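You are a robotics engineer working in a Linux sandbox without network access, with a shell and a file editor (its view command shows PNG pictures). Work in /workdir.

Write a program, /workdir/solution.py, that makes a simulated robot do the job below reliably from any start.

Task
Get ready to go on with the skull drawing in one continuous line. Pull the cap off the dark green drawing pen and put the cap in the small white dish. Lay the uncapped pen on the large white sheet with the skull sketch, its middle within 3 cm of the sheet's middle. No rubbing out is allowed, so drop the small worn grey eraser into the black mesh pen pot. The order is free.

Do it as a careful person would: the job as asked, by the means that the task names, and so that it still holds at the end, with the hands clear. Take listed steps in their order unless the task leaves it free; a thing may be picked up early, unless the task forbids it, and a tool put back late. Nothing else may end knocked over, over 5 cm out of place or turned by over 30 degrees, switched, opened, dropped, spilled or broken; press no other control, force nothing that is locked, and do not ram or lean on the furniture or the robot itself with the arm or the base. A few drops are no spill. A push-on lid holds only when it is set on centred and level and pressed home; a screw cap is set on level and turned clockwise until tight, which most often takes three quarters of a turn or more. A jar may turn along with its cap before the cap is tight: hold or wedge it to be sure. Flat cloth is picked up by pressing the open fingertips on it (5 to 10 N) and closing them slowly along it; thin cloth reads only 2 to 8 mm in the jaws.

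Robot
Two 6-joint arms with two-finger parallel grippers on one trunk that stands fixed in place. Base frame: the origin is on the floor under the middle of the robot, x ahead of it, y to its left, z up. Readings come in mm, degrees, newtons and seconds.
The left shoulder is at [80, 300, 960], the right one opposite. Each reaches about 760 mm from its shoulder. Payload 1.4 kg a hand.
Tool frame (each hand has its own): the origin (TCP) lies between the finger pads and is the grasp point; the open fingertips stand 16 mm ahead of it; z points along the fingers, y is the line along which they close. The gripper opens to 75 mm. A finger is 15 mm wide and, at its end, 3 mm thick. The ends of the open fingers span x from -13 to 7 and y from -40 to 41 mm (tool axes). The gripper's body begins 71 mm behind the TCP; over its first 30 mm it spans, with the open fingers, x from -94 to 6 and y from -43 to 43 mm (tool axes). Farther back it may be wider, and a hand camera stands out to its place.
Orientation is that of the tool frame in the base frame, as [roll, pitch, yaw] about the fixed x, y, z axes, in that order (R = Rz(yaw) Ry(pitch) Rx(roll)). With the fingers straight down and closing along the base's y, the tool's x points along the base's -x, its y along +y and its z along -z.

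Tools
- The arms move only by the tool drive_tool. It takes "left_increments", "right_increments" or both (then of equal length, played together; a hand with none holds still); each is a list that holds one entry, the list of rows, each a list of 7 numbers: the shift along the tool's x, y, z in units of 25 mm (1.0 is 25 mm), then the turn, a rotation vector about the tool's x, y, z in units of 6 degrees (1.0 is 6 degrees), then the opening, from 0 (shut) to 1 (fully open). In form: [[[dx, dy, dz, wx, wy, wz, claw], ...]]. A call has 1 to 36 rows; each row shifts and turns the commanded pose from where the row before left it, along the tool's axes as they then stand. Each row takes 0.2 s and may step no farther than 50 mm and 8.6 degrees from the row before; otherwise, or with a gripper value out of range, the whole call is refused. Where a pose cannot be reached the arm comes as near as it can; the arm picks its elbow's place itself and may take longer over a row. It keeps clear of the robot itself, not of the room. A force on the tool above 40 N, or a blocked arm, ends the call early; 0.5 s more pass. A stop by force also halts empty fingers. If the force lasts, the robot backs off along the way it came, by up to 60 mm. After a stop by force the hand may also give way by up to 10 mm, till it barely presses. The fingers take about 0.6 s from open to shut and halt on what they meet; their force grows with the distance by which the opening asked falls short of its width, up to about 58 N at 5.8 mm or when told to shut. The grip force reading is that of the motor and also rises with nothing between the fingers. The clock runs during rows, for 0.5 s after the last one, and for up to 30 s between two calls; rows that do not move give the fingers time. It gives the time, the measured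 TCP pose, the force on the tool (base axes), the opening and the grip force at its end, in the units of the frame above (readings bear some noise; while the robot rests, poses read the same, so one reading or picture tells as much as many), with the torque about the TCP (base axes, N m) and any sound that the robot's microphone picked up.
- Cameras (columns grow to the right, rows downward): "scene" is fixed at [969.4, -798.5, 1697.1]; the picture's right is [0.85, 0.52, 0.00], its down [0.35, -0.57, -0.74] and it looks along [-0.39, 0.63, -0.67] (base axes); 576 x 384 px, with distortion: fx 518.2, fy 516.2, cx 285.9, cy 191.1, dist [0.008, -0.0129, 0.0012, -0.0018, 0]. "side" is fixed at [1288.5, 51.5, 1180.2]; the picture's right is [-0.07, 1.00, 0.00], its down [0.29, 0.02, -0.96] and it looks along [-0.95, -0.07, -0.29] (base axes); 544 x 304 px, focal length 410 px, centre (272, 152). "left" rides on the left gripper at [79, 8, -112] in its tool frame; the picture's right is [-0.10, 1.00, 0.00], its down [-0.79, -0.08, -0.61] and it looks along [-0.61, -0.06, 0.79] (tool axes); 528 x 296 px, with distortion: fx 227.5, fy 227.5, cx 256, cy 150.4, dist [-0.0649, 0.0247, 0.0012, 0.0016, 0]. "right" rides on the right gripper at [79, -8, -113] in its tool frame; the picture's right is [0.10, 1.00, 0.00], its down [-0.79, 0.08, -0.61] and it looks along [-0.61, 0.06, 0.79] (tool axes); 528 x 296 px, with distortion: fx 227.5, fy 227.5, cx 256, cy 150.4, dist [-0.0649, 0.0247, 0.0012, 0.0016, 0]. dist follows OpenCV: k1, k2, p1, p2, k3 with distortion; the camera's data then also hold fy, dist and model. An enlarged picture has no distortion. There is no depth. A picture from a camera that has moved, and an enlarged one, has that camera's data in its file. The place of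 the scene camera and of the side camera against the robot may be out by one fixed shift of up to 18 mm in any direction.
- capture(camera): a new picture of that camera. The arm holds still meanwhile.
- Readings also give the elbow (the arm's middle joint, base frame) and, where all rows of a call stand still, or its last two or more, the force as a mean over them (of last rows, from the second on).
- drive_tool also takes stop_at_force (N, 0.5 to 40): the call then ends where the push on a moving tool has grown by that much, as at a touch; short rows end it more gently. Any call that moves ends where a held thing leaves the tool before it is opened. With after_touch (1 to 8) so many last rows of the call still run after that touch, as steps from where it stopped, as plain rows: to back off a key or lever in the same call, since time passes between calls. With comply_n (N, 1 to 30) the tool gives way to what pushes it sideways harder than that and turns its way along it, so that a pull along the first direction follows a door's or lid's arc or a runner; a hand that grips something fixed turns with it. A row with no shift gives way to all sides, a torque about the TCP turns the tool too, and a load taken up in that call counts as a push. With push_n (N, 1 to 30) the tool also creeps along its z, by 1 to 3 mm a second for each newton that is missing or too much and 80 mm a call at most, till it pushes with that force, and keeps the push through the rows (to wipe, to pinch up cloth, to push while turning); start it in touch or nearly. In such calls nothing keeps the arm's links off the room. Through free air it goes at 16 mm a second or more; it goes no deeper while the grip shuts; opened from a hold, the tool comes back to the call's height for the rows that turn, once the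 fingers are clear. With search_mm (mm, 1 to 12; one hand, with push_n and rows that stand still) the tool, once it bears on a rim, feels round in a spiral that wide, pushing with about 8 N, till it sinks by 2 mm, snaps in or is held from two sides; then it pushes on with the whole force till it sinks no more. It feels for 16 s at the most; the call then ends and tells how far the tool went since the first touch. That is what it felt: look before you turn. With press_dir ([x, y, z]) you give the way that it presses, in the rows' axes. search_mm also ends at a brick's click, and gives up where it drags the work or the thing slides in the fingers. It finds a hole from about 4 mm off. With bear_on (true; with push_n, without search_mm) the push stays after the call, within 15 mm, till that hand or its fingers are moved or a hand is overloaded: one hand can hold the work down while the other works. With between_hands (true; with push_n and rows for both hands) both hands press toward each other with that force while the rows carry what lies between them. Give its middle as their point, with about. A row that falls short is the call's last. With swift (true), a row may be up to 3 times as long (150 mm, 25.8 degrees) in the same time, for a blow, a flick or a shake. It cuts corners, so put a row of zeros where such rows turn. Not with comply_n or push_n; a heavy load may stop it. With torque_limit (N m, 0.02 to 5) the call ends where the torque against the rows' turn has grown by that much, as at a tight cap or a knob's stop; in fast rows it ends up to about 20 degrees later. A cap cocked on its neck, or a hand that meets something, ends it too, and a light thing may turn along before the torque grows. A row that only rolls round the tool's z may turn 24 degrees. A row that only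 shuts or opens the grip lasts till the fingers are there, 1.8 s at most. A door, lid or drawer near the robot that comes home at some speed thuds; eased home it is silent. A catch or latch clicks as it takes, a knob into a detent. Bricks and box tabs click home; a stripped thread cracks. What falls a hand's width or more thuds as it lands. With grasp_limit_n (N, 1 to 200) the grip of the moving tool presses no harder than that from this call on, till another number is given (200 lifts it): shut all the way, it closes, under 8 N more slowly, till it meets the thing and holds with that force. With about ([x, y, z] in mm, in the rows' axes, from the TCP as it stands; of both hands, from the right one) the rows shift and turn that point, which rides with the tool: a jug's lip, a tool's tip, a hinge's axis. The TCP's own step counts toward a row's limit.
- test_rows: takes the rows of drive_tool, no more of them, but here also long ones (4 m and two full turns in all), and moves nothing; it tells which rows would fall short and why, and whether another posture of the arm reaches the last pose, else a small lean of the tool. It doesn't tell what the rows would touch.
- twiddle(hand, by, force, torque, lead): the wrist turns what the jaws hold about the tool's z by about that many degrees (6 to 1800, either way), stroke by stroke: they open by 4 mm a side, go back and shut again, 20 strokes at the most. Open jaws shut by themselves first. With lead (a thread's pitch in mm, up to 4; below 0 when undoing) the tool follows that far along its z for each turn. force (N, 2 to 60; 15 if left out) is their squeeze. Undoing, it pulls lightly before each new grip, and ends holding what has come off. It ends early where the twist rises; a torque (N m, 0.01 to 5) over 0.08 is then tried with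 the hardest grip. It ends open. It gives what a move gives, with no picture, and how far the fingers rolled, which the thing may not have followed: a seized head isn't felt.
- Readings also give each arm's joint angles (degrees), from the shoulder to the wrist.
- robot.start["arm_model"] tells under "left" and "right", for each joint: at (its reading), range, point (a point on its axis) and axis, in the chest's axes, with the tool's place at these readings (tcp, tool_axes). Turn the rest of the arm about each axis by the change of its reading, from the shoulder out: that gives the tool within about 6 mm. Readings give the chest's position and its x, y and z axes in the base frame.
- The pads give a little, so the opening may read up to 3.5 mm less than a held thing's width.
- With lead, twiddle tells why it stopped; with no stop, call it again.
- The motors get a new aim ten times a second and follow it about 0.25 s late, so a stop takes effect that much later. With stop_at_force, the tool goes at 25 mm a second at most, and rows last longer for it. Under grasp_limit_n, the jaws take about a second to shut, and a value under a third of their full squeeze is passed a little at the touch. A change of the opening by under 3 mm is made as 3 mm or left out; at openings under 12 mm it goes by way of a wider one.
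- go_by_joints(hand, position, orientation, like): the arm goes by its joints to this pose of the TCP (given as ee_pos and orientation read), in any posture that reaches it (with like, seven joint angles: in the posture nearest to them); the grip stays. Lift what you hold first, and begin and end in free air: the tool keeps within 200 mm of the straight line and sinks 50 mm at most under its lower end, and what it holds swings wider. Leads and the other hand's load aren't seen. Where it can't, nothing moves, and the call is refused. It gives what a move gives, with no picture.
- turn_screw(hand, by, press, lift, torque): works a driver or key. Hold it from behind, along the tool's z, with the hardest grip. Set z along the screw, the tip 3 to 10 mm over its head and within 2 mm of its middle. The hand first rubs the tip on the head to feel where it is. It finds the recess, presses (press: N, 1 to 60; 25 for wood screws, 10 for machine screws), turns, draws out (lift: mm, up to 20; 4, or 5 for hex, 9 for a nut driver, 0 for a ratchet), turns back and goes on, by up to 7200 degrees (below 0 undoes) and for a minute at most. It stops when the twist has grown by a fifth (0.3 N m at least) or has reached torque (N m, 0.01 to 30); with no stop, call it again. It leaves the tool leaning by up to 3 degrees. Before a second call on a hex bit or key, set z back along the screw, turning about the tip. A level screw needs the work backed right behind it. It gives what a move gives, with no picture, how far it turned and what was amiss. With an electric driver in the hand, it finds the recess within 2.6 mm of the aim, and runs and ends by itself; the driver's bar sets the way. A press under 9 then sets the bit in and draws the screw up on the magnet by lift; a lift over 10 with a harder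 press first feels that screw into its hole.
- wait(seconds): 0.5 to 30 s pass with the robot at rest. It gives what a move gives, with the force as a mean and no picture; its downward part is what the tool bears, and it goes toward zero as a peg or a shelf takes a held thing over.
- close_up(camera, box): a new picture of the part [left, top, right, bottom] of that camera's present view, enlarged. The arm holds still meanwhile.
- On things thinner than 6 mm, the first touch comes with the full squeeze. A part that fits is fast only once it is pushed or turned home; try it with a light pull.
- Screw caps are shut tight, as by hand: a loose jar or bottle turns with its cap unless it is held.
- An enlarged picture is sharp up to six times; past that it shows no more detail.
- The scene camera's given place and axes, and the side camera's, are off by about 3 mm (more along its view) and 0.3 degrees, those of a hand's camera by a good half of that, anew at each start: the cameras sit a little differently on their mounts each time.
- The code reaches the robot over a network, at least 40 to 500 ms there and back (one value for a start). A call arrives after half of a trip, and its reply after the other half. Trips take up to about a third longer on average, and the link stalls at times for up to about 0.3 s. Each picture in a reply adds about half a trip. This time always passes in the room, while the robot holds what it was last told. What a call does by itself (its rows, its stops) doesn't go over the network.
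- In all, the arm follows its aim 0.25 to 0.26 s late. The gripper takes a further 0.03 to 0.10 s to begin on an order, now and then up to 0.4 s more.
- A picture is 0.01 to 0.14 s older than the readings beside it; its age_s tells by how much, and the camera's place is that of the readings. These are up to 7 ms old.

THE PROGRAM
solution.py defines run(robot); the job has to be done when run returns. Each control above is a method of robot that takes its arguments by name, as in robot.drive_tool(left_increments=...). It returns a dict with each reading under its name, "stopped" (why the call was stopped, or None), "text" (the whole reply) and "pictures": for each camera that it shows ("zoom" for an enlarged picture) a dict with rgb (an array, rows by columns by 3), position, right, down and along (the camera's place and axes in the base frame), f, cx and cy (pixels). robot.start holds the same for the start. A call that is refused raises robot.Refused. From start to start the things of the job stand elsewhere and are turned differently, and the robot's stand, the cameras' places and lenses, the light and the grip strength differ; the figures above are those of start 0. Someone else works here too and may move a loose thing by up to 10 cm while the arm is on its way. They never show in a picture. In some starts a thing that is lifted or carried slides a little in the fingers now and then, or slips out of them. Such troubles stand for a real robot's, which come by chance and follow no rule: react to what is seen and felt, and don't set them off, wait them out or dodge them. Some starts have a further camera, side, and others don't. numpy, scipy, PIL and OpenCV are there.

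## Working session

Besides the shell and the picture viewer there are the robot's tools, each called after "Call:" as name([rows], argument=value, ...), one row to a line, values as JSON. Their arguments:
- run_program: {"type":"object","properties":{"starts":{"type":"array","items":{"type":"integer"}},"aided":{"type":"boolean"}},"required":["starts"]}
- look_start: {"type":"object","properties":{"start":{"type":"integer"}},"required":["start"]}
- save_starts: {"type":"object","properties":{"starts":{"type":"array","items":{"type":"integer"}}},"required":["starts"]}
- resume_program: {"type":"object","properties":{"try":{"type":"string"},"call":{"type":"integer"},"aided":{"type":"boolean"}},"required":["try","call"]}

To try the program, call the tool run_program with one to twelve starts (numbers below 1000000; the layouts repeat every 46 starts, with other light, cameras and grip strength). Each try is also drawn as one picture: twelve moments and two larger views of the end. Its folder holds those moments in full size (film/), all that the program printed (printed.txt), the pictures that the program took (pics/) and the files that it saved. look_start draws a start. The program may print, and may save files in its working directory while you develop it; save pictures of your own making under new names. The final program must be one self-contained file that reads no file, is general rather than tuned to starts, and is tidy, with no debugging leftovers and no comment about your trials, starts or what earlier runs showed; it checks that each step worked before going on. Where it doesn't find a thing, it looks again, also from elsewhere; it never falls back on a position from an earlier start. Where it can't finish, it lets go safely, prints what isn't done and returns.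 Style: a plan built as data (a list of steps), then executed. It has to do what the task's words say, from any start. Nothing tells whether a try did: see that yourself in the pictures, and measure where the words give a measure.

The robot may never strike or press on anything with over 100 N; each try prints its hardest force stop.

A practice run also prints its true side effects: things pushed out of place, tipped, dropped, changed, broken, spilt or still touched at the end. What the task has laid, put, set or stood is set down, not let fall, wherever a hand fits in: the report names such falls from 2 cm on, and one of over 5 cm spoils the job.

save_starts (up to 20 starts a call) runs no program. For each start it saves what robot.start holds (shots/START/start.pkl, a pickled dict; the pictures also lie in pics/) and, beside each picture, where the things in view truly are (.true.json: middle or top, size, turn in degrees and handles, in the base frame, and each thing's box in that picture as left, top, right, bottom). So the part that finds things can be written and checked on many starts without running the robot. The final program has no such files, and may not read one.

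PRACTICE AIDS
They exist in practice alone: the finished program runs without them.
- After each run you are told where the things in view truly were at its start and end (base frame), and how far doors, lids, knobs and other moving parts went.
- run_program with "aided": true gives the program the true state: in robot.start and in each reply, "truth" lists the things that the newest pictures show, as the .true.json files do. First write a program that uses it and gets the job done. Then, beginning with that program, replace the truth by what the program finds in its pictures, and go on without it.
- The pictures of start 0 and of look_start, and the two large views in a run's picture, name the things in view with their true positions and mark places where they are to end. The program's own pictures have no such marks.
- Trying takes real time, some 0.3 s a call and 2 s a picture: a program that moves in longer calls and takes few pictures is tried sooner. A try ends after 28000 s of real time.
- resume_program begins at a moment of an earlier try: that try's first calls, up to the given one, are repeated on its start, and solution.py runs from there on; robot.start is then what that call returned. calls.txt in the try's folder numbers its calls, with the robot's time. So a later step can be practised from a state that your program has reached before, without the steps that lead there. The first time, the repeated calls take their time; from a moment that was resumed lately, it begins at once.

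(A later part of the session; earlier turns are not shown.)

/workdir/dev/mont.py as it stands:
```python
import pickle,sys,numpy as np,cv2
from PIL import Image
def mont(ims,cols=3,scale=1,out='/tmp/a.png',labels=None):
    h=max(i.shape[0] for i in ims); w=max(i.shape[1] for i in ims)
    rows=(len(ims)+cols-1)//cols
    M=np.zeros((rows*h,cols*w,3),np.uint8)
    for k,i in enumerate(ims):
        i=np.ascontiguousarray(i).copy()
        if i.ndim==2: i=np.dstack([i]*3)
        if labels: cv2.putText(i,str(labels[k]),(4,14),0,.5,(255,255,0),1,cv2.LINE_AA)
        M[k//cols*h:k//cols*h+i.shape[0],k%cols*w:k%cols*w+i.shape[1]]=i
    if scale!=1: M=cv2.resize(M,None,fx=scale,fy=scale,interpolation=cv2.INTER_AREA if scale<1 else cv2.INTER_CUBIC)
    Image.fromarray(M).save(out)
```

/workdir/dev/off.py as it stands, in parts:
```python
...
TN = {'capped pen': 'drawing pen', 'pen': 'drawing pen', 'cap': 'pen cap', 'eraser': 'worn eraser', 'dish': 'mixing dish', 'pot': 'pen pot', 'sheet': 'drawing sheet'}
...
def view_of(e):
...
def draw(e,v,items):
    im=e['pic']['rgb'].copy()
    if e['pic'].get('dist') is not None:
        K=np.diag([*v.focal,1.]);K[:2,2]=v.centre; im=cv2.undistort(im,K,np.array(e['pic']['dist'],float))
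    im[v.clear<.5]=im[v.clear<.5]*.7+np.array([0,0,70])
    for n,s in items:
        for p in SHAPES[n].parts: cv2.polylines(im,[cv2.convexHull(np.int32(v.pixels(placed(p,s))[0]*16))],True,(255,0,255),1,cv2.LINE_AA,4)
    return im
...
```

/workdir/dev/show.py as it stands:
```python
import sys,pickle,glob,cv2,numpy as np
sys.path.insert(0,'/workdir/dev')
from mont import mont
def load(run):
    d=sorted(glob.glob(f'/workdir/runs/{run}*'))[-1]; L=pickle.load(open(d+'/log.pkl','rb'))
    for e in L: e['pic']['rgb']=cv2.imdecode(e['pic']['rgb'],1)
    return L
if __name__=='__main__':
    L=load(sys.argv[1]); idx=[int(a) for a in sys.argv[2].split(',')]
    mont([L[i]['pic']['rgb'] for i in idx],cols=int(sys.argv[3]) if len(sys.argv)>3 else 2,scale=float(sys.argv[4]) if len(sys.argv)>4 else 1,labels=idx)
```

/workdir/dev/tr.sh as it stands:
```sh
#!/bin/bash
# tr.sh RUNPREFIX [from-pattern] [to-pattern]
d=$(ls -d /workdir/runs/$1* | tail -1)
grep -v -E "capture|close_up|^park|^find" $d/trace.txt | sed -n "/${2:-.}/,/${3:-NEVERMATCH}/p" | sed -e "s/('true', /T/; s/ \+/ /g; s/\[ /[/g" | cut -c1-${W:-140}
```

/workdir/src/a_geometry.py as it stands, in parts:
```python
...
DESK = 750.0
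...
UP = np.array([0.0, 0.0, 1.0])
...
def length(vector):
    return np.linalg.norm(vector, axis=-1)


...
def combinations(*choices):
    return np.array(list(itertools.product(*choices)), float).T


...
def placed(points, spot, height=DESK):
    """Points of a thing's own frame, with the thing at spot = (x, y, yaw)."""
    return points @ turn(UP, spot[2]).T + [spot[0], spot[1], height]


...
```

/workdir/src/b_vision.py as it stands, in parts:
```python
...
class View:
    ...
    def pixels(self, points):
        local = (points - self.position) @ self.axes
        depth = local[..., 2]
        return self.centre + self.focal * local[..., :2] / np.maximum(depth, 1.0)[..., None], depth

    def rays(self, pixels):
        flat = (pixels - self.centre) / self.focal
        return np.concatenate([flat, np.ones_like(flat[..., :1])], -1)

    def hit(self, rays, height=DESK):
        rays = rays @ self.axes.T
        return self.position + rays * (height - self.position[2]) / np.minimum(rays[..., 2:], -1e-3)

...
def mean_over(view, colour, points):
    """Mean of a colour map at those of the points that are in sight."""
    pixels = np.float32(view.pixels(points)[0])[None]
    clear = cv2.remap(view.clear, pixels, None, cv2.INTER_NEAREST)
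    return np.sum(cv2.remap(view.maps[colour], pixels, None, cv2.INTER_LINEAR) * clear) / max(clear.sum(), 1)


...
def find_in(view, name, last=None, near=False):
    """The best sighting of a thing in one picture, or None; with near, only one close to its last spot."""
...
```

```bash
cd /workdir && ls runs | tail -8 && W=170 dev/tr.sh 010_start1 "STEP pull" | head -70
```

```text
005_start0
006_start0
007_start0
008_start0
009_start0
010_start0
010_start1
010_start2
== STEP pull the cap off the pen
 see capped pen pic 14 [411.1 14.5 -138.6] 0.74/1.00 T[411.0, 12.0, 756.0])
 see capped pen pic 15 [410. 13.5 -138.8] 0.84/1.00 T[411.0, 12.0, 756.0])
take right capped pen
 23 27.9 r n1 [303.2 -481.2 948.8] lean 0.2 roll -0.2 lag [-3.2 1.2 1.2] F [2.4, -1.6, 0.6] w 38.1 0.1 
 24 31.4 r n14 [314.5 -70.6 886.2] lean 41.5 roll 0.1 lag [-0. 0.5 -0.1] F [-0.3, -0.4, 0.4] w 38.1 0.0 
 cal r True [4.5 2.2 3. ] s [15.5 -5.7 -16.2]
 see capped pen pic 16 [422.8 18. -137.5] 0.82/1.00 T[411.0, 12.0, 756.0])
 see pot pic 17 [605.3 -188.8 0. ] 0.78/1.00 T[600.0, -188.0, 799.0])
 see sheet pic 17 [644.3 207.7 135. ] 0.98/1.00 T[639.0, 209.0, 750.0])
 see dish pic 17 [223.8 140.8 0. ] 0.80/1.00 T[219.0, 141.0, 765.0])
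 27 33.7 r n1 [326.1 -69.3 886.5] lean 41.8 roll -0.2 lag [3.1 1.6 -0.2] F [-2.7, 0.1, -0.1] w 38.1 0.1 
 cal r True [0.1 0.6 0.4] s [15.8 -5.8 -16.6]
 see capped pen pic 18 [424. 18.1 -137.3] 0.80/1.00 T[411.0, 12.0, 756.0])
 see pot pic 19 [605.8 -189.1 0. ] 0.78/1.00 T[600.0, -188.0, 799.0])
 see sheet pic 19 [644.8 207.2 135. ] 0.98/1.00 T[639.0, 209.0, 750.0])
 see dish pic 19 [223.4 141.5 0. ] 0.80/1.00 T[219.0, 141.0, 765.0])
 30 37.6 r n9 [369.7 -31.8 805. ] lean 41.6 roll 0.1 lag [4.1 1.9 -0.1] F [-3.5, -1.4, 1.9] w 38.1 0.1 
 cal r True [-0.6 -1.1 1.2] s [16.5 -6.7 -15.6]
 see capped pen pic 20 [427.9 21.6 -137.8] 0.79/1.00 T[411.0, 12.0, 756.0])
 32 39.8 r n3 [376.7 -25.7 781.5] lean 42.1 roll -0.0 lag [1.6 0.5 -0.6] F [-2.7, -2.0, 2.0] w 38.1 0.0 
 cal r True [0.2 -0.5 0.2] s [16.5 -6.9 -15.5]
 see capped pen pic 21 [421.8 17.1 -137.8] 0.76/1.00 T[411.0, 12.0, 756.0])
 34 41.6 r n1 [370.1 -30.7 776.6] lean 41.9 roll 0.0 lag [-0.3 -0.4 3.1] F [2.1, 1.3, -1.7] w 38.1 0.0 
 35 42.8 r n2 [371.6 -29.8 772.2] lean 43.0 roll 0.0 lag [-3.7 -2.1 -4.7] F [-0.2, 1.0, 2.0] w 38.1 0.1 
 36 43.8 r n1 [371. -30.2 766.8] lean 42.9 roll 0.0 lag [-3.1 -1.8 -4.2] F [-0.2, 1.0, 1.8] w 38.1 0.0 
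 37 44.8 r n1 [371. -29.7 766.3] lean 43.1 roll 0.0 lag [-3.2 -2.3 -8.6] F [-4.4, -3.3, 9.7] w 37.8 0.2 
 38 45.9 r n1 [372.3 -28.2 766.4] lean 43.7 roll -0.1 lag [-4.5 -3.8 -8.7] F [-1.2, -1.8, 6.2] w 13.8 51.6 {'grasp_limit_n': 50} 
 39 47.5 r n4 [369.1 -31. 803.8] lean 42.8 roll -0.1 lag [3.3 2.8 5.1] F [0.5, -1.8, -5.3] w 13.8 52.0 
set_aside right left
 40 49.7 r n6 [343.1 28.9 809.3] lean 42.1 roll 0.0 lag [-1.8 1.2 -3.1] F [2.9, -0.5, -0.6] w 13.8 51.8 
 cal r True [0.1 -0.5 -1.2] s [16.1 -6.7 -15.8]
 42 51.9 r n3 [342.5 32. 782. ] lean 41.8 roll -0.1 lag [-3.3 -0.9 -4.8] F [1.6, 0.9, 1.0] w 13.8 52.5 
 43 53.0 r n2 [341. 31.5 767.4] lean 42.6 roll -0.2 lag [-3.3 -2.5 -7.7] F [-0.2, -0.5, 3.3] w 13.8 52.3 
 44 54.0 r n1 [342. 32.7 766.9] lean 42.9 roll -0.2 lag [-4.3 -3.8 -12.1] F [-2.1, -1.9, 6.1] w 13.8 51.8 
take left capped pen
 45 55.4 l n1 [297. 483.6 950. ] lean 2.1 roll 1.6 lag [2.3 -1. 1.4] F [1.7, -0.2, 0.7] w 38.1 0.1 
 46 60.7 l n22 [375. 151.3 858.4] lean 36.6 roll 0.2 lag [-1.8 -2.5 -1.6] F [-1.9, 0.4, 1.8] w 38.1 0.0 
 cal l True [5.6 3.6 -2.5] s [15. -5.5 -16. ]
 see capped pen pic 23 [355. 92. 255.3] 0.85/0.71 T[352.0, 92.0, 757.0])
 see pot pic 24 [604.6 -188.7 0. ] 0.77/1.00 T[600.0, -188.0, 799.0])
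 see sheet pic 24 [643.7 208. 135. ] 0.98/1.00 T[639.0, 209.0, 750.0])
 see dish pic 24 [223.1 149.4 0. ] 0.85/0.46 T[219.0, 141.0, 765.0])
 49 63.9 l n6 [361.1 115.9 810.1] lean 37.0 roll 0.6 lag [-2.3 -2.3 -4.8] F [0.1, 1.1, 2.0] w 38.1 0.0 
 cal l True [-0.4 1.9 0.2] s [14.1 -5.6 -16.1]
 see capped pen pic 25 [354.1 91.5 255.3] 0.84/0.75 T[352.0, 93.0, 757.0])
 51 66.0 l n3 [360.5 114.4 781.8] lean 37.2 roll -0.1 lag [-2.9 -1.3 -5. ] F [0.1, 0.9, 3.0] w 38.1 0.0 
 cal l True [0.5 0.3 0.9] s [13.9 -5.6 -15.9]
 see capped pen pic 26 [353.6 91.3 255.3] 0.84/0.73 T[352.0, 93.0, 757.0])
 53 67.9 l n2 [359.3 114.6 765.2] lean 37.3 roll -0.3 lag [-2.7 -0.8 -5.4] F [-0.8, 1.0, 1.0] w 38.1 0.1 
 54 68.9 l n1 [358.9 114.4 764.4] lean 37.2 roll -0.3 lag [-2.3 -0.6 -9.4] F [1.3, 2.6, 5.2] w 37.8 0.1 
 55 70.1 l n1 [362.3 113.1 764.2] lean 37.3 roll 0.6 lag [-5.6 0.7 -9.4] F [0.2, 2.0, 3.7] w 10.5 51.2 {'grasp_limit_n': 50} 
pull_apart right left
 56 71.8 l n5 [361.1 116.2 800.1] lean 37.1 roll -0.1 lag [1.1 -3.1 4.1] F [0.0, 0.1, -3.2] w 10.5 52.4 
 56 71.8 r n5 [338.3 34.6 801.3] lean 42.7 roll 0.1 lag [2. -0.1 5.6] F [0.1, -0.3, -1.9] w 13.8 51.6 
 57 73.2 l n3 [362.6 116.1 808.9] lean 39.2 roll 1.1 lag [2.7 7.5 -1.9] F [3.2, -3.1, 0.2] w 9.9 51.9 
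 57 73.2 r n3 [339.3 30.9 809.7] lean 44.0 roll -1.0 lag [-1.9 -7. 1.8] F [1.9, 3.5, -2.2] w 13.8 52.8 
 58 74.6 l n3 [363.8 114.6 814.2] lean 40.1 roll 1.3 lag [4.6 19.3 -7.1] F [-1.2, -4.7, -0.1] w 10.2 51.8 
 58 74.6 r n3 [339.4 26.3 816.7] lean 44.9 roll -1.1 lag [-5.3 -12.8 -2.9] F [2.6, 5.8, -3.4] w 13.8 51.2 
 59 76.0 l n3 [366.3 114. 819.8] lean 40.5 roll 1.2 lag [4.7 30.7 -12.3] F [-2.8, -7.3, 1.2] w 10.2 51.9 
 59 76.0 r n3 [341.4 23.9 822.9] lean 45.4 roll -1.1 lag [-10.7 -20.9 -8.2] F [3.4, 7.4, -4.8] w 13.8 51.8 
 60 77.5 l n3 [374.3 149.9 809.6] lean 31.7 roll 0.3 lag [-1.4 6.4 -0.6] F [0.4, -0.6, 0.3] w 0.0 39.5 stopped in row 2 (left hand): the held thing left the tool; the com
 60 77.5 r n3 [327.7 -1.6 810. ] lean 39.6 roll 1.2 lag [-0.3 -6.3 4.5] F [0.8, -0.5, 0.4] w 13.5 52.0 stopped in row 2 (left hand): the held thing left the tool; the com
!! call 60 pull_apart it slipped out of the fingers
let_go
 61 79.8 l n4 [374.3 149.9 809.5] lean 31.7 roll 0.3 lag [-0. 0. 0.1] F [-0.5, -0.5, -0.1] w 12.9 0.0 
 62 84.8 l n21 [300.3 478.5 943.9] lean 0.8 roll -0.5 lag [-0.2 1.6 6. ] F [0.9, 0.7, -2.0] w 12.9 0.0 
set_aside right
 63 86.4 r n3 [361.7 22.9 808.4] lean 41.8 roll 0.1 lag [3.3 1. -2.2] F [-0.7, -0.8, 0.5] w 13.5 52.1 
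 cal r True [-1. 0.7 0.1] s [14.1 -5.7 -15.7]
```

```bash
cd /workdir && cat > /tmp/l.py <<'E'
import sys; sys.path.insert(0,'/workdir/dev')
from show import load
for r in sys.argv[1:]:
    L=load(r); print(r,[(i,e['n'],e['cam'][0]+('z' if e['zoom'] else '')) for i,e in enumerate(L)])
E
python3 /tmp/l.py 010_start0 010_start1 010_start2; ls runs/010_start1*; cat runs/010_start1*/printed.txt | head -40
```

```text
010_start0 [(0, 3, 's'), (1, 4, 'sz'), (2, 5, 'sz'), (3, 6, 'sz'), (4, 7, 'sz'), (5, 8, 'sz'), (6, 9, 'sz'), (7, 10, 'sz'), (8, 11, 'sz'), (9, 12, 's'), (10, 13, 'sz'), (11, 16, 'r'), (12, 17, 's'), (13, 19, 'r'), (14, 21, 'r'), (15, 27, 'r'), (16, 28, 's'), (17, 30, 'r'), (18, 31, 's'), (19, 38, 's'), (20, 39, 'sz'), (21, 40, 's'), (22, 41, 's'), (23, 42, 'sz'), (24, 45, 'r'), (25, 46, 's'), (26, 48, 'r'), (27, 50, 'r'), (28, 58, 'r'), (29, 64, 'l'), (30, 65, 's'), (31, 67, 'l'), (32, 69, 'l'), (33, 85, 's'), (34, 93, 's'), (35, 94, 'sz'), (36, 96, 'r'), (37, 97, 's'), (38, 99, 'r'), (39, 108, 's'), (40, 109, 'sz'), (41, 110, 's'), (42, 111, 'sz'), (43, 112, 's'), (44, 113, 's'), (45, 114, 'sz'), (46, 116, 's'), (47, 117, 'sz'), (48, 118, 's'), (49, 119, 'sz'), (50, 120, 's'), (51, 121, 'sz'), (52, 123, 's'), (53, 124, 'sz'), (54, 125, 's'), (55, 126, 'sz'), (56, 127, 's'), (57, 128, 'sz'), (58, 130, 's'), (59, 131, 'sz'), (60, 132, 's'), (61, 133, 'sz'), (62, 134, 's'), (63, 135, 'sz'), (64, 137, 's'), (65, 138, 'sz'), (66, 139, 's'), (67, 140, 'sz'), (68, 141, 's'), (69, 142, 'sz'), (70, 144, 's'), (71, 145, 'sz'), (72, 146, 's'), (73, 147, 'sz'), (74, 148, 's'), (75, 149, 'sz'), (76, 150, 's'), (77, 151, 'sz')]
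010_start1 [(0, 3, 's'), (1, 4, 'sz'), (2, 5, 'sz'), (3, 6, 'sz'), (4, 7, 'sz'), (5, 8, 'sz'), (6, 9, 'sz'), (7, 10, 'sz'), (8, 11, 'sz'), (9, 12, 's'), (10, 13, 'sz'), (11, 16, 'r'), (12, 17, 's'), (13, 19, 'r'), (14, 21, 's'), (15, 22, 'sz'), (16, 25, 'r'), (17, 26, 's'), (18, 28, 'r'), (19, 29, 's'), (20, 31, 'r'), (21, 33, 'r'), (22, 41, 'r'), (23, 47, 'l'), (24, 48, 's'), (25, 50, 'l'), (26, 52, 'l'), (27, 64, 'r'), (28, 73, 's'), (29, 74, 'sz'), (30, 77, 'r'), (31, 78, 's'), (32, 80, 'r'), (33, 82, 'r'), (34, 88, 'r'), (35, 89, 's'), (36, 91, 'r'), (37, 98, 's'), (38, 99, 'sz'), (39, 100, 's'), (40, 101, 's'), (41, 102, 'sz'), (42, 103, 's'), (43, 104, 'sz'), (44, 105, 's'), (45, 106, 'sz'), (46, 109, 'l'), (47, 110, 's'), (48, 112, 'l'), (49, 113, 's'), (50, 115, 'l'), (51, 117, 'l'), (52, 120, 'l'), (53, 121, 's'), (54, 123, 'l'), (55, 124, 's'), (56, 126, 'l'), (57, 127, 's'), (58, 129, 'l'), (59, 130, 's'), (60, 132, 'l'), (61, 134, 's'), (62, 135, 'sz'), (63, 136, 's'), (64, 137, 's'), (65, 138, 'sz'), (66, 139, 'sz'), (67, 140, 'sz'), (68, 141, 'sz'), (69, 143, 'l'), (70, 145, 'l'), (71, 147, 'l'), (72, 149, 'l'), (73, 151, 'l'), (74, 152, 'sz'), (75, 155, 'l'), (76, 156, 's'), (77, 158, 'l'), (78, 160, 'l'), (79, 166, 'l'), (80, 167, 's'), (81, 169, 'l'), (82, 177, 's'), (83, 178, 'sz'), (84, 179, 's'), (85, 180, 'sz'), (86, 181, 's'), (87, 182, 's'), (88, 183, 'sz'), (89, 184, 's'), (90, 185, 'sz'), (91, 187, 's'), (92, 188, 'sz'), (93, 189, 's'), (94, 190, 'sz'), (95, 192, 's'), (96, 193, 'sz'), (97, 194, 's'), (98, 195, 's'), (99, 196, 'sz'), (100, 197, 's'), (101, 198, 'sz'), (102, 200, 's'), (103, 201, 'sz'), (104, 202, 's'), (105, 203, 'sz'), (106, 205, 's'), (107, 206, 'sz'), (108, 207, 's'), (109, 208, 's'), (110, 209, 'sz'), (111, 210, 's'), (112, 211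, 'sz'), (113, 213, 's'), (114, 214, 'sz'), (115, 215, 's'), (116, 216, 'sz'), (117, 218, 's'), (118, 219, 'sz'), (119, 220, 's'), (120, 221, 's'), (121, 222, 'sz'), (122, 223, 's'), (123, 224, 'sz'), (124, 226, 's'), (125, 227, 'sz'), (126, 228, 's'), (127, 229, 'sz'), (128, 231, 's'), (129, 232, 'sz'), (130, 233, 's'), (131, 234, 's'), (132, 235, 'sz'), (133, 236, 's'), (134, 237, 'sz')]
010_start2 [(0, 3, 's'), (1, 4, 'sz'), (2, 5, 'sz'), (3, 6, 'sz'), (4, 7, 'sz'), (5, 8, 'sz'), (6, 9, 'sz'), (7, 10, 'sz'), (8, 11, 'sz'), (9, 12, 's'), (10, 13, 'sz'), (11, 16, 'r'), (12, 17, 's'), (13, 19, 'r'), (14, 21, 'r'), (15, 27, 'r'), (16, 28, 's'), (17, 30, 'r'), (18, 31, 's'), (19, 38, 's'), (20, 39, 'sz'), (21, 40, 's'), (22, 41, 's'), (23, 42, 'sz'), (24, 45, 'r'), (25, 46, 's'), (26, 48, 'r'), (27, 50, 'r'), (28, 60, 'r'), (29, 66, 'l'), (30, 67, 's'), (31, 69, 'l'), (32, 70, 's'), (33, 72, 'l'), (34, 74, 'l'), (35, 88, 's'), (36, 98, 's'), (37, 99, 'sz'), (38, 101, 'r'), (39, 102, 's'), (40, 104, 'r'), (41, 112, 's'), (42, 113, 'sz'), (43, 114, 's'), (44, 115, 'sz'), (45, 116, 's'), (46, 117, 's'), (47, 118, 'sz'), (48, 119, 's'), (49, 120, 'sz')]
calls.txt
film
film.png
log.pkl
pics
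printed.txt
solution.py
trace.txt
!! call 19 take the hand can't get there
!! call 60 pull_apart it slipped out of the fingers
!! call 132 take the pen doesn't stay put
!! call 186 take the hand can't get there
!! call 191 take the hand can't get there
!! call 199 take the hand can't get there
!! call 204 take the hand can't get there
!! call 212 take the hand can't get there
!! call 217 take the hand can't get there
!! call 225 take the hand can't get there
!! call 230 take the hand can't get there
Not done: lay the pen on the middle of the sheet (it does not look done).
Not done: put the cap in the dish (it does not look done).
calls 237 pics 135 cpu 28
```

```bash
cd /workdir && python3 dev/show.py 010_start1 25,26,27,29 2 1.5; W=170 dev/tr.sh 010_start0 "take left capped" "STEP lay" | head -50;  W=170 dev/tr.sh 010_start2 "take left capped" "STEP lay" | grep -v -E "see|cal" | head -50
```

```text
take left capped pen
 62 79.7 l n1 [291.4 474.6 948.8] lean 2.4 roll 2.4 lag [0.7 -0.4 -0.1] F [1.2, 0.8, 0.4] w 37.9 0.0 
 63 84.9 l n22 [394.1 129.7 861.8] lean 36.6 roll 0.5 lag [-1. -1. -5.2] F [2.3, 0.5, 1.1] w 37.9 0.1 
 cal l True [0.7 1.1 0.7] s [-12.4 1.9 -3.8]
 see capped pen pic 29 [382.7 70.4 255. ] 0.87/0.71 T[395.0, 73.0, 757.0])
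 see pot pic 30 [696.2 -189.4 0. ] 0.72/1.00 T[707.0, -189.0, 799.0])
 see sheet pic 30 [630.5 208.7 135. ] 0.96/1.00 T[639.0, 209.0, 750.0])
 see dish pic 30 [229.4 257. 0. ] 0.67/0.56 T[247.0, 267.0, 765.0])
 66 88.2 l n6 [389.7 94.6 805.5] lean 37.0 roll 0.3 lag [-2.4 -0.9 -4.2] F [-4.7, 1.8, 1.6] w 37.9 0.0 
 cal l True [0.7 -1.1 -2.3] s [-12.6 2.7 -5.2]
 see capped pen pic 31 [383.7 71. 255.3] 0.85/0.73 T[395.0, 73.0, 757.0])
 68 90.2 l n2 [389. 95. 781.8] lean 36.8 roll -0.0 lag [-1.7 -0.9 -4.3] F [0.6, 0.1, 1.6] w 37.9 0.1 
 cal l True [-0.2 -1.4 -0.9] s [-12.7 3.1 -6. ]
 see capped pen pic 32 [384.1 70.6 255.5] 0.85/0.70 T[395.0, 73.0, 757.0])
 70 92.2 l n2 [389.8 93.1 767.1] lean 37.2 roll -0.0 lag [-1.5 0.5 -6.8] F [-1.2, 0.4, 4.5] w 37.9 0.1 
 71 93.3 l n1 [389.9 93.2 766.9] lean 37.6 roll -0.1 lag [-1.7 0.4 -11.8] F [-1.2, 1.2, 5.6] w 37.9 0.0 
 72 95.5 l n1 [390.3 92.2 766.8] lean 38.2 roll -0.1 lag [-2.2 1.3 -11.8] F [-3.6, 2.0, 8.0] w 10.8 41.4 {'grasp_limit_n': 50} 
pull_apart right left
 73 97.4 l n5 [387.2 92.6 800.6] lean 38.2 roll -0.6 lag [3. -0.3 6.3] F [1.9, -0.7, -3.4] w 10.8 41.1 
 73 97.4 r n5 [367. 13.3 800. ] lean 42.9 roll -0.5 lag [1.9 0.1 5.2] F [-0.1, 1.3, -2.7] w 13.9 45.2 
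 74 98.8 l n3 [389.9 94. 808.8] lean 38.8 roll 0.4 lag [3.6 8.9 2.1] F [2.8, -4.2, -1.4] w 10.8 40.8 
 74 98.8 r n3 [368.2 12.3 809.1] lean 44.4 roll -1.7 lag [-2.2 -9.4 -1.7] F [4.6, 6.9, -3.3] w 13.9 45.3 
 75 100.2 l n3 [390.3 95.2 814.1] lean 40.3 roll 0.5 lag [5.5 18.3 -0.7] F [-5.2, -4.7, -0.8] w 10.8 40.5 
 75 100.2 r n3 [368.2 11. 816.5] lean 45.2 roll -1.5 lag [-5.1 -18.7 -8.9] F [3.7, 5.5, -2.6] w 13.9 44.9 
 76 101.6 l n3 [390. 97.4 822.1] lean 40.5 roll -0.3 lag [8.1 27. -4.2] F [-1.1, -6.8, -2.1] w 10.6 40.3 
 76 101.6 r n3 [368.2 11.1 824.5] lean 45.8 roll -1.9 lag [-8.2 -29.3 -16.6] F [4.1, 9.4, -4.1] w 13.9 44.6 
 77 103.0 l n3 [391.2 98.1 829.5] lean 40.8 roll -0.1 lag [9.4 37.1 -7. ] F [-6.5, -8.5, -0.8] w 10.6 40.4 
 77 103.0 r n3 [368.6 10.3 832.5] lean 45.5 roll -2.0 lag [-12.6 -39.3 -24. ] F [2.3, 9.8, -3.6] w 13.9 44.2 
 78 104.3 l n3 [392.5 98.8 837.9] lean 40.7 roll 0.1 lag [10.2 47.4 -10.4] F [-0.2, -11.5, -1.6] w 10.6 40.1 
 78 104.3 r n3 [369. 9.6 840.4] lean 45.3 roll -1.9 lag [-17.1 -49.5 -31.5] F [2.7, 12.0, -1.7] w 13.9 44.9 
 79 105.7 l n3 [393.6 99.6 844.1] lean 40.5 roll 0.3 lag [10.8 57.8 -12.2] F [-2.0, -12.6, -0.5] w 10.6 40.6 
 79 105.7 r n3 [369.5 9.4 846.6] lean 45.3 roll -1.7 lag [-21.7 -60.2 -37.4] F [3.0, 13.8, -2.1] w 13.9 44.9 
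 80 107.1 l n3 [394.3 100.4 851.4] lean 40.3 roll 0.5 lag [11.3 68.3 -15.2] F [-2.3, -14.3, -3.1] w 10.6 40.8 
 80 107.1 r n3 [369.2 9.1 853.1] lean 45.6 roll -2.0 lag [-25.6 -70.7 -43.7] F [1.3, 13.3, -2.4] w 13.9 44.8 
 81 108.5 l n3 [395.8 101.6 856.1] lean 40.0 roll 0.3 lag [10.5 78.5 -16.4] F [1.1, -20.1, -1.2] w 10.6 40.5 
 81 108.5 r n3 [370.3 9.3 858.5] lean 45.5 roll -1.8 lag [-31.1 -82. -48.1] F [3.3, 18.0, -2.1] w 13.9 44.7 
 82 109.9 l n3 [411.4 189. 843.9] lean 22.6 roll -1.8 lag [-2.8 2.3 1.4] F [3.1, -0.5, -1.0] w 10.6 39.8 
 82 109.9 r n3 [332.2 -80.1 816.4] lean 25.4 roll 4.5 lag [-1.1 -3.5 -0.6] F [1.0, -1.5, 0.2] w 13.9 44.7 
 83 112.4 l n8 [407.6 160.1 812.7] lean 37.5 roll 0.0 lag [0.2 -0.1 -2.9] F [-7.0, -1.2, 1.5] w 10.6 40.6 
 83 112.4 r n8 [366.5 -7.2 812. ] lean 42.9 roll -1.4 lag [-2.5 1.3 -4.1] F [-2.0, -2.0, 1.5] w 13.9 45.2 
== check pull the cap off the pen True
== check lay the pen on the middle of the sheet False
== STEP lay the pen on the middle of the sheet
take left capped pen
 64 83.2 l n1 [290.9 475.1 949.7] lean 2.6 roll 1.3 lag [0.9 -1. -0.9] F [2.0, 0.9, -0.4] w 38.1 0.0 
 65 88.5 l n22 [412.5 130.7 859.8] lean 36.6 roll 0.0 lag [0.5 -1.8 -3.2] F [-3.5, 1.0, 0.2] w 38.1 0.2 
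 68 90.9 l n1 [412.1 114.4 858.8] lean 36.4 roll 0.7 lag [-1.5 -0.2 -2.2] F [-1.5, 1.5, 1.5] w 38.1 0.1 
 71 94.3 l n6 [404.7 85.6 808.7] lean 37.2 roll 0.1 lag [-4.1 -1.1 -4.3] F [0.8, 0.4, 2.1] w 38.1 0.1 
 73 96.5 l n3 [403.9 88.2 783. ] lean 37.1 roll -0.2 lag [-4.5 1. -5.6] F [0.2, -1.2, 3.5] w 38.1 0.1 
 75 98.4 l n1 [403.5 88.7 780.5] lean 37.0 roll 0.0 lag [-3.8 2.2 -5.4] F [2.6, -2.1, 1.0] w 38.1 0.1 
 76 99.6 l n2 [401.7 89.8 765.1] lean 37.0 roll -0.2 lag [-1.6 2.5 -5.7] F [-0.1, 0.7, 1.5] w 38.1 0.1 
 77 100.6 l n1 [401.7 89.9 764.3] lean 37.2 roll -0.2 lag [-1.6 2.5 -9.9] F [-2.9, 1.1, 4.9] w 37.8 0.1 
 78 102.0 l n1 [404.7 89.3 764.2] lean 37.6 roll 0.4 lag [-4.6 3. -9.9] F [-1.4, 0.2, 4.0] w 10.5 51.1 {'grasp_limit_n': 50} 
pull_apart right left
 79 103.9 l n5 [401.9 87.9 798.1] lean 37.9 roll -0.6 lag [2.8 1.4 6.2] F [-0.4, -1.6, -2.7] w 10.5 50.1 
 79 103.9 r n5 [380.1 11.6 800.7] lean 42.7 roll 0.2 lag [2.8 0.9 5.3] F [0.4, 0.2, -3.7] w 13.8 50.1 
 80 105.3 l n3 [403.7 89.9 805.9] lean 39.1 roll 0.3 lag [3.8 10.2 2. ] F [1.4, -4.3, -1.9] w 9.9 49.9 
 80 105.3 r n3 [380.8 9.7 808.6] lean 43.5 roll -0.5 lag [-0.6 -7.8 0.1] F [4.1, 4.8, -2.1] w 13.8 50.1 
 81 106.7 l n3 [406.5 89.3 813. ] lean 39.6 roll 1.9 lag [3.7 21.5 -4.1] F [3.7, -5.9, -0.6] w 10.2 50.1 
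 81 106.7 r n3 [382.9 7.2 816.5] lean 45.9 roll -0.9 lag [-5.4 -15.4 -8.2] F [3.6, 8.0, -2.8] w 13.5 50.3 
 82 108.2 l n3 [405.7 90.7 818. ] lean 40.2 roll 1.0 lag [6.6 30.9 -6.6] F [-1.7, -7.7, -2.0] w 10.5 49.7 
 82 108.2 r n3 [383. 5.8 821.6] lean 45.6 roll -0.9 lag [-8.5 -24.5 -12.7] F [0.0, 6.7, -3.1] w 13.5 49.6 
 83 109.6 l n3 [407. 91.7 825.3] lean 40.2 roll 0.4 lag [8.1 40.8 -11.4] F [-3.1, -7.9, 0.5] w 10.5 50.3 
 83 109.6 r n3 [383.8 5.5 829.5] lean 45.3 roll -0.9 lag [-13.4 -34.7 -20.2] F [3.3, 8.8, -5.1] w 13.5 50.0 
 84 111.0 l n3 [408.1 92. 830.8] lean 40.2 roll 0.4 lag [9.7 51.5 -13.9] F [-1.9, -11.2, 0.6] w 10.5 50.2 
 84 111.0 r n3 [383.9 4.3 834.4] lean 45.2 roll -1.1 lag [-17.8 -44. -24.8] F [4.3, 12.6, -4.1] w 13.5 50.3 
 85 112.4 l n3 [422.4 152.5 820.9] lean 27.2 roll -0.5 lag [-2.6 2.2 -0.1] F [2.4, -0.3, 0.1] w 10.5 50.4 
 85 112.4 r n3 [358.2 -49.8 809.5] lean 33.0 roll 3.2 lag [1.9 -1.7 3.3] F [1.6, 1.4, -2.2] w 12.6 49.7 
 86 114.8 l n8 [424.7 156.7 811.4] lean 37.0 roll 1.1 lag [-1.2 0.1 -4.2] F [-5.6, -0.7, 1.9] w 10.5 49.7 
 86 114.8 r n8 [380.6 -7.4 812.8] lean 43.0 roll -0.9 lag [-2.9 0.7 -4. ] F [-0.3, -1.2, 1.3] w 12.6 50.1 
== check pull the cap off the pen True
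== check lay the pen on the middle of the sheet False
== STEP lay the pen on the middle of the sheet
```

View /tmp/a.png

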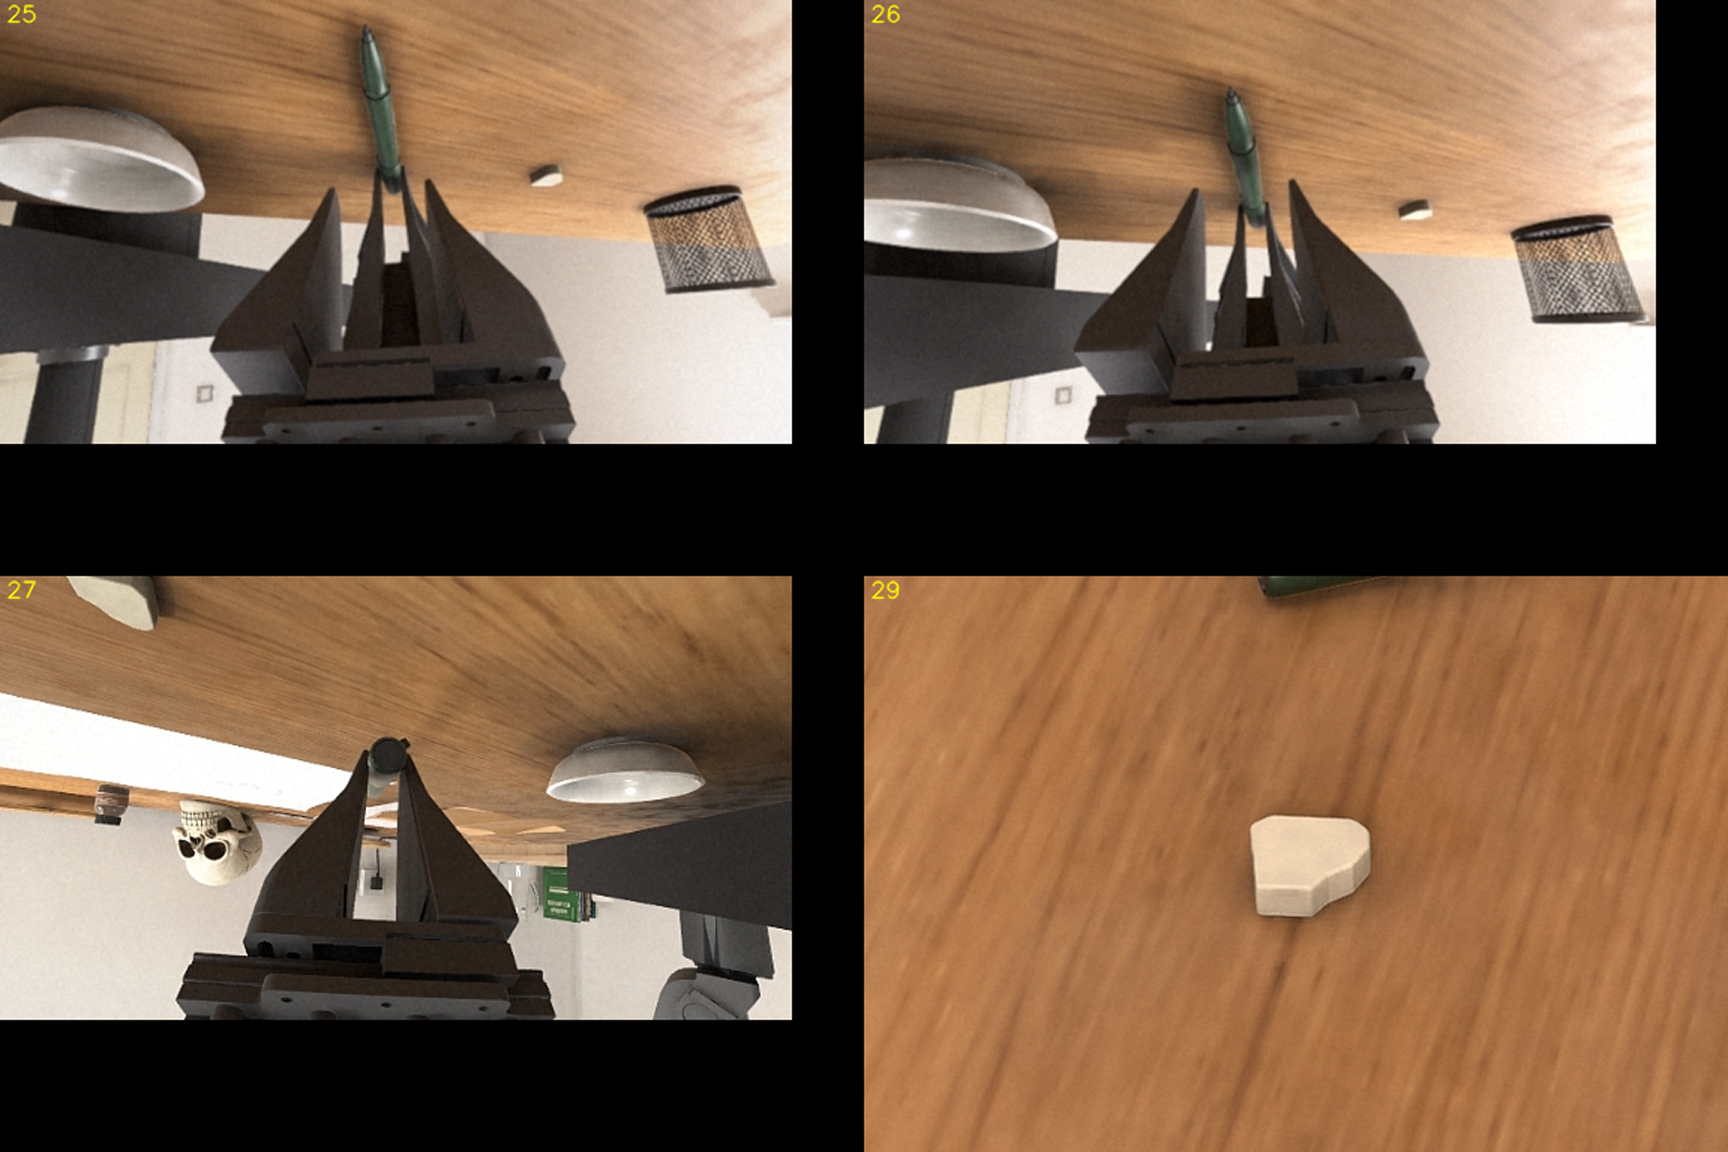

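```bash
cd /workdir && cat > /tmp/m.py <<'E'
import sys; sys.path.insert(0,'/workdir/dev')
from show import load
from mont import mont
ims=[];lab=[]
for a in sys.argv[3:]:
    r,ii=a.split(':'); L=load(r)
    for i in ii.split(','): ims.append(L[int(i)]['pic']['rgb']); lab.append(r[-6:]+':'+i)
mont(ims,cols=int(sys.argv[1]),scale=float(sys.argv[2]),labels=lab)
E
cp /tmp/m.py dev/m.py; cp /tmp/l.py dev/l.py; python3 dev/m.py 3 1 010_start0:20,23,35,40 010_start1:38,41,43 010_start2:20,43
```

```text
(no output)
```

View /tmp/a.png

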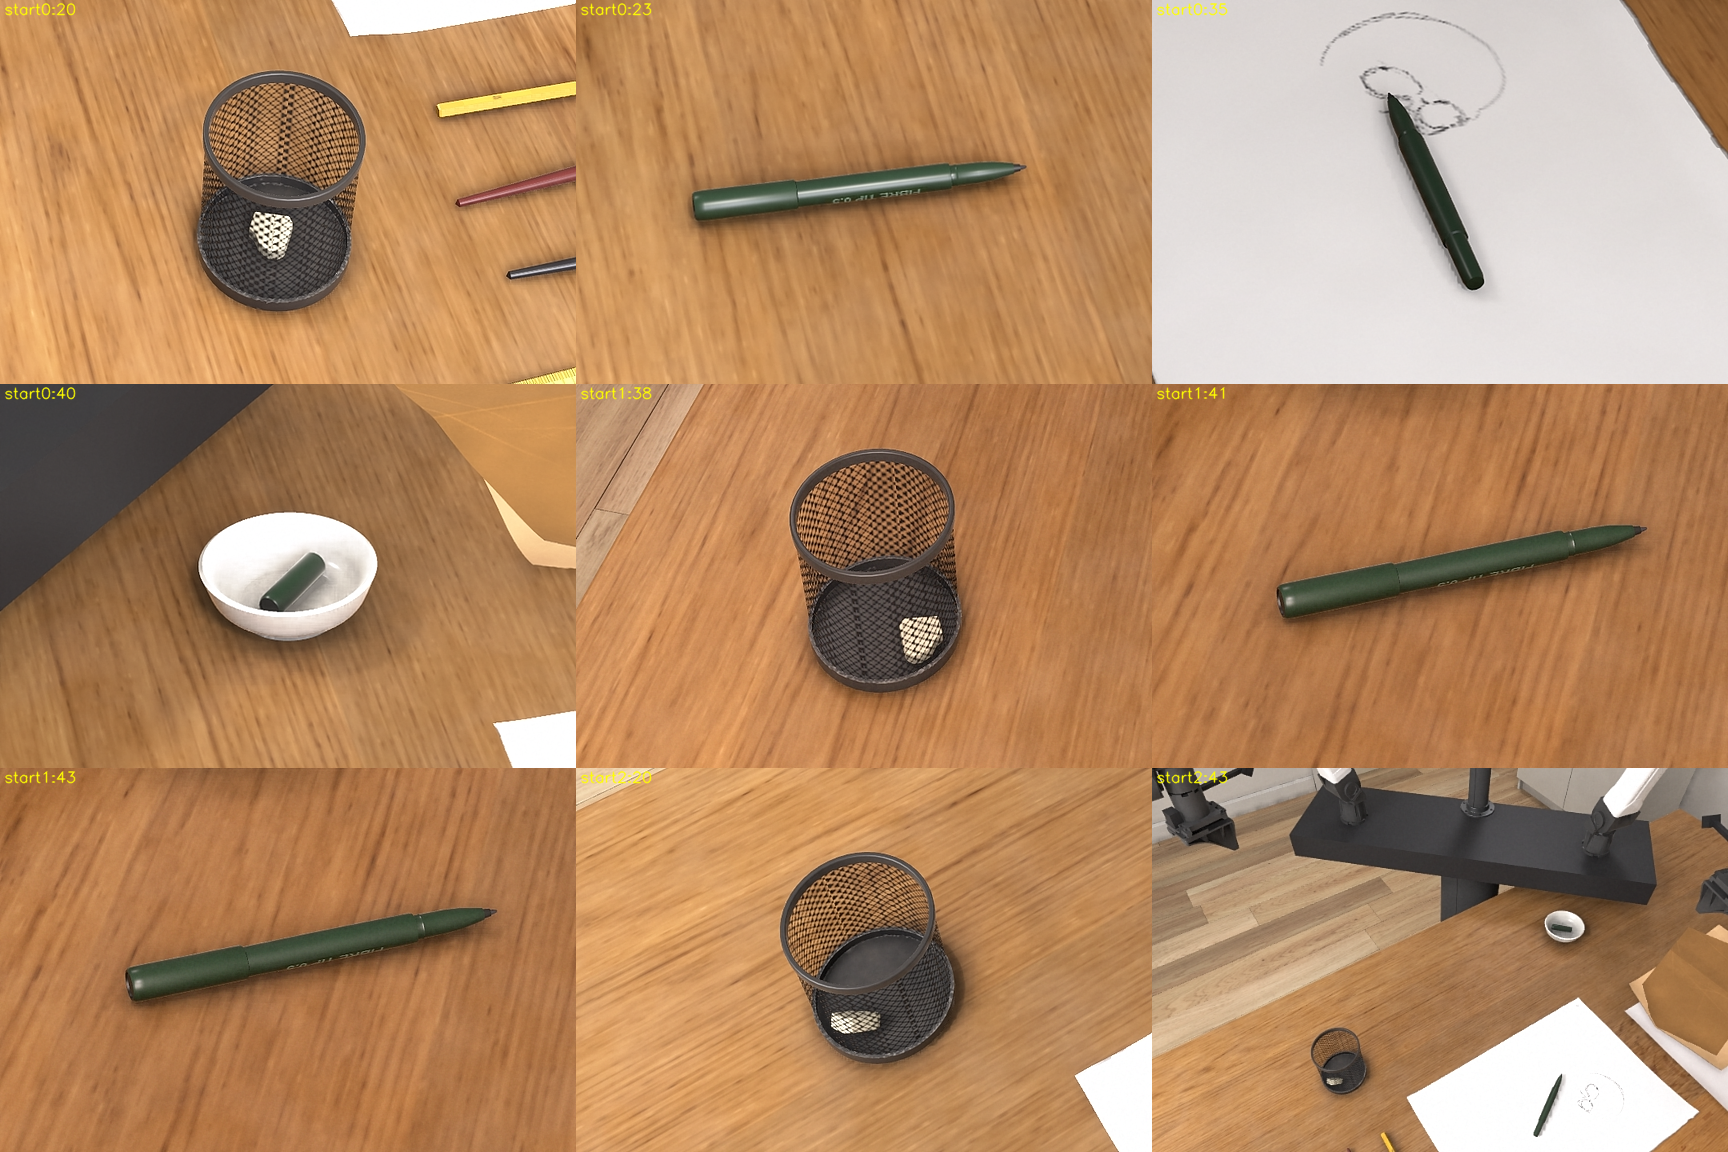

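```bash
cd /workdir && W=170 dev/tr.sh 010_start1 "STEP drop" "STEP pull" | head -30; cat > /tmp/t.py <<'E'
exec(open('/workdir/dev/off.py').read())
def disc(r): 
    p=combinations(np.arange(-r,r+1,1.5),np.arange(-r,r+1,1.5),[0]).T; return p[length(p)<r]
def sample(view,colour,pts):
    px=np.float32(view.pixels(pts)[0])[None]; return cv2.remap(view.maps[colour],px,None,cv2.INTER_LINEAR)[0]
for r in ('008_start0','009_start0','010_start0','010_start1','010_start2'):
    L=load(r)
    for i,e in enumerate(L[:52]):
        if not e['zoom'] or e['pic']['f']<1500: continue
        v=view_of(e); T={t['name']:t for t in e['truth'] or []}
        c=v.hit(v.rays(np.array(v.size)/2.),DESK+20)
        out=[]
        for n in ('pot','dish'):
            if n in e['spots'] and length(e['spots'][n][:2]-c[:2])<70 or TN[n] in T and length(np.array(T[TN[n]]['centre'][:2])-c[:2])<60:
                s=find_in(v,n,e['spots'].get(n))
                if s is None: out.append((n,None)); continue
                if n=='pot': out.append((n,'%.3f %.3f'%(mean_over(v,'bright',placed(disc(35)+8*UP,s.spot)),mean_over(v,'pale',placed(disc(35)+8*UP,s.spot)))))
                else:
                    p=placed(disc(38)+28*UP,s.spot); out.append((n,'%.3f %.3f %.3f'%(mean_over(v,'green',p),mean_over(v,'greenness',p),np.mean(sample(v,'greenness',p)>0.06))))
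        if out: print(r,i,out)
E
python3 /tmp/t.py
```

```text
== STEP drop the eraser into the pot
fetch eraser
 see eraser pic 9 [510.3 -81.2 0. ] 0.79/1.00 T[508.0, -81.0, 754.0])
 see eraser pic 10 [510.9 -81.2 0. ] 0.84/1.00 T[508.0, -81.0, 754.0])
take right eraser
 14 12.3 r n1 [302. -482.3 945.5] lean 2.1 roll -1.7 lag [0.9 -0.7 2.4] F [0.4, 0.2, -1.3] w 51.9 0.2 
 15 16.5 r n17 [480.7 -68.9 889. ] lean 19.9 roll 0.1 lag [4.3 2.5 -1.8] F [-9.7, -5.7, -1.4] w 51.9 0.0 
 cal r True [-0.9 -1.6 -1.1] s [12.5 -4.8 -13.6]
 see eraser pic 11 [510.3 -78.9 0. ] 0.77/1.00 T[508.0, -81.0, 754.0])
 see pot pic 12 [600.5 -187.3 0. ] 0.76/1.00 T[600.0, -188.0, 799.0])
 see sheet pic 12 [639.7 210.8 135. ] 0.98/1.00 T[639.0, 209.0, 750.0])
 see dish pic 12 None T[219.0, 141.0, 765.0])
 18 20.3 r n8 [512.8 -74.1 812.3] lean 20.8 roll 0.3 lag [-1.6 -1. -7.6] F [-3.0, -0.8, 1.2] w 51.9 0.1 
 cal r True [0.7 0.9 -1. ] s [12.4 -4.4 -14.3]
 see eraser pic 13 [575.1 -195. 0. ] 0.50/0.80 T[461.0, -45.0, 754.0])
!! call 19 take the hand can't get there
let_go
 20 25.8 r n19 [303.6 -481.2 948.9] lean 0.3 roll -0.3 lag [-3.6 1.2 1.1] F [3.4, -2.8, 1.4] w 51.9 0.1 
== check pull the cap off the pen False
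== STEP pull the cap off the pen
== STEP drop the eraser into the pot
fetch eraser
 see eraser pic 28 [447.5 -30.6 0. ] 0.84/1.00 T[441.0, -30.0, 754.0])
 see eraser pic 29 [447.5 -30.6 0. ] 0.85/1.00 T[441.0, -30.0, 754.0])
take right eraser
 75 102.9 r n1 [297.9 -477.1 943. ] lean 0.8 roll 0.3 lag [2.1 -2.9 6.9] F [0.5, -0.4, -1.5] w 51.6 0.1 
 76 107.3 r n17 [433.4 -29.1 892. ] lean 7.6 roll 0.4 lag [3.8 4.4 -5.3] F [-10.0, -7.0, -2.2] w 51.6 0.1 
 cal r True [4.4 -2.3 -3.9] s [16. -6.6 -14.6]
 see eraser pic 30 [447.4 -30.3 0. ] 0.79/1.00 T[441.0, -30.0, 754.0])
 see pot pic 31 [604.7 -189.3 0. ] 0.77/1.00 T[600.0, -188.0, 799.0])
008_start0 5 [('dish', '0.000 -0.000 0.000')]
008_start0 6 [('pot', '0.000 0.441')]
009_start0 5 [('dish', '0.000 -0.000 0.000')]
009_start0 6 [('pot', '0.000 0.441')]
010_start0 5 [('dish', '0.000 -0.000 0.000')]
010_start0 6 [('pot', '0.000 0.441')]
010_start0 20 [('pot', '0.082 0.474')]
010_start0 40 [('dish', '0.207 0.019 0.121')]
010_start0 42 [('pot', '0.082 0.473')]
010_start0 49 [('dish', '0.204 0.019 0.122')]
010_start1 5 [('dish', '0.000 -0.000 0.000')]
010_start2 5 [('dish', '0.000 -0.000 0.000')]
010_start2 6 [('pot', '0.000 0.479')]
010_start2 42 [('dish', '0.255 0.025 0.159')]
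010_start2 49 [('dish', '0.254 0.025 0.154')]
```

```bash
cd /workdir && cat > /tmp/t.py <<'E'
exec(open('/workdir/dev/off.py').read())
L=load('010_start1'); e=L[13]; v=view_of(e)
mont([draw(e,v,[('eraser',np.array([575.1,-195,0])),('eraser',np.array([466,-45,0]))]), np.uint8(np.dstack([v.maps['bright'],v.maps['wood'],v.clear])*255), L[11]['pic']['rgb'],L[12]['pic']['rgb']],cols=2,scale=1.3)
print([t for t in L[12]['truth'] if 'eraser' in t['name']])
E
python3 /tmp/t.py
```

```text
[{'name': 'worn eraser', 'centre': [508.0, -81.0, 754.0], 'size': [23.0, 28.0, 8.0], 'yaw': 14.0, 'tilt': 0, 'foot_top_z': [750.0, 759.0]}]
```

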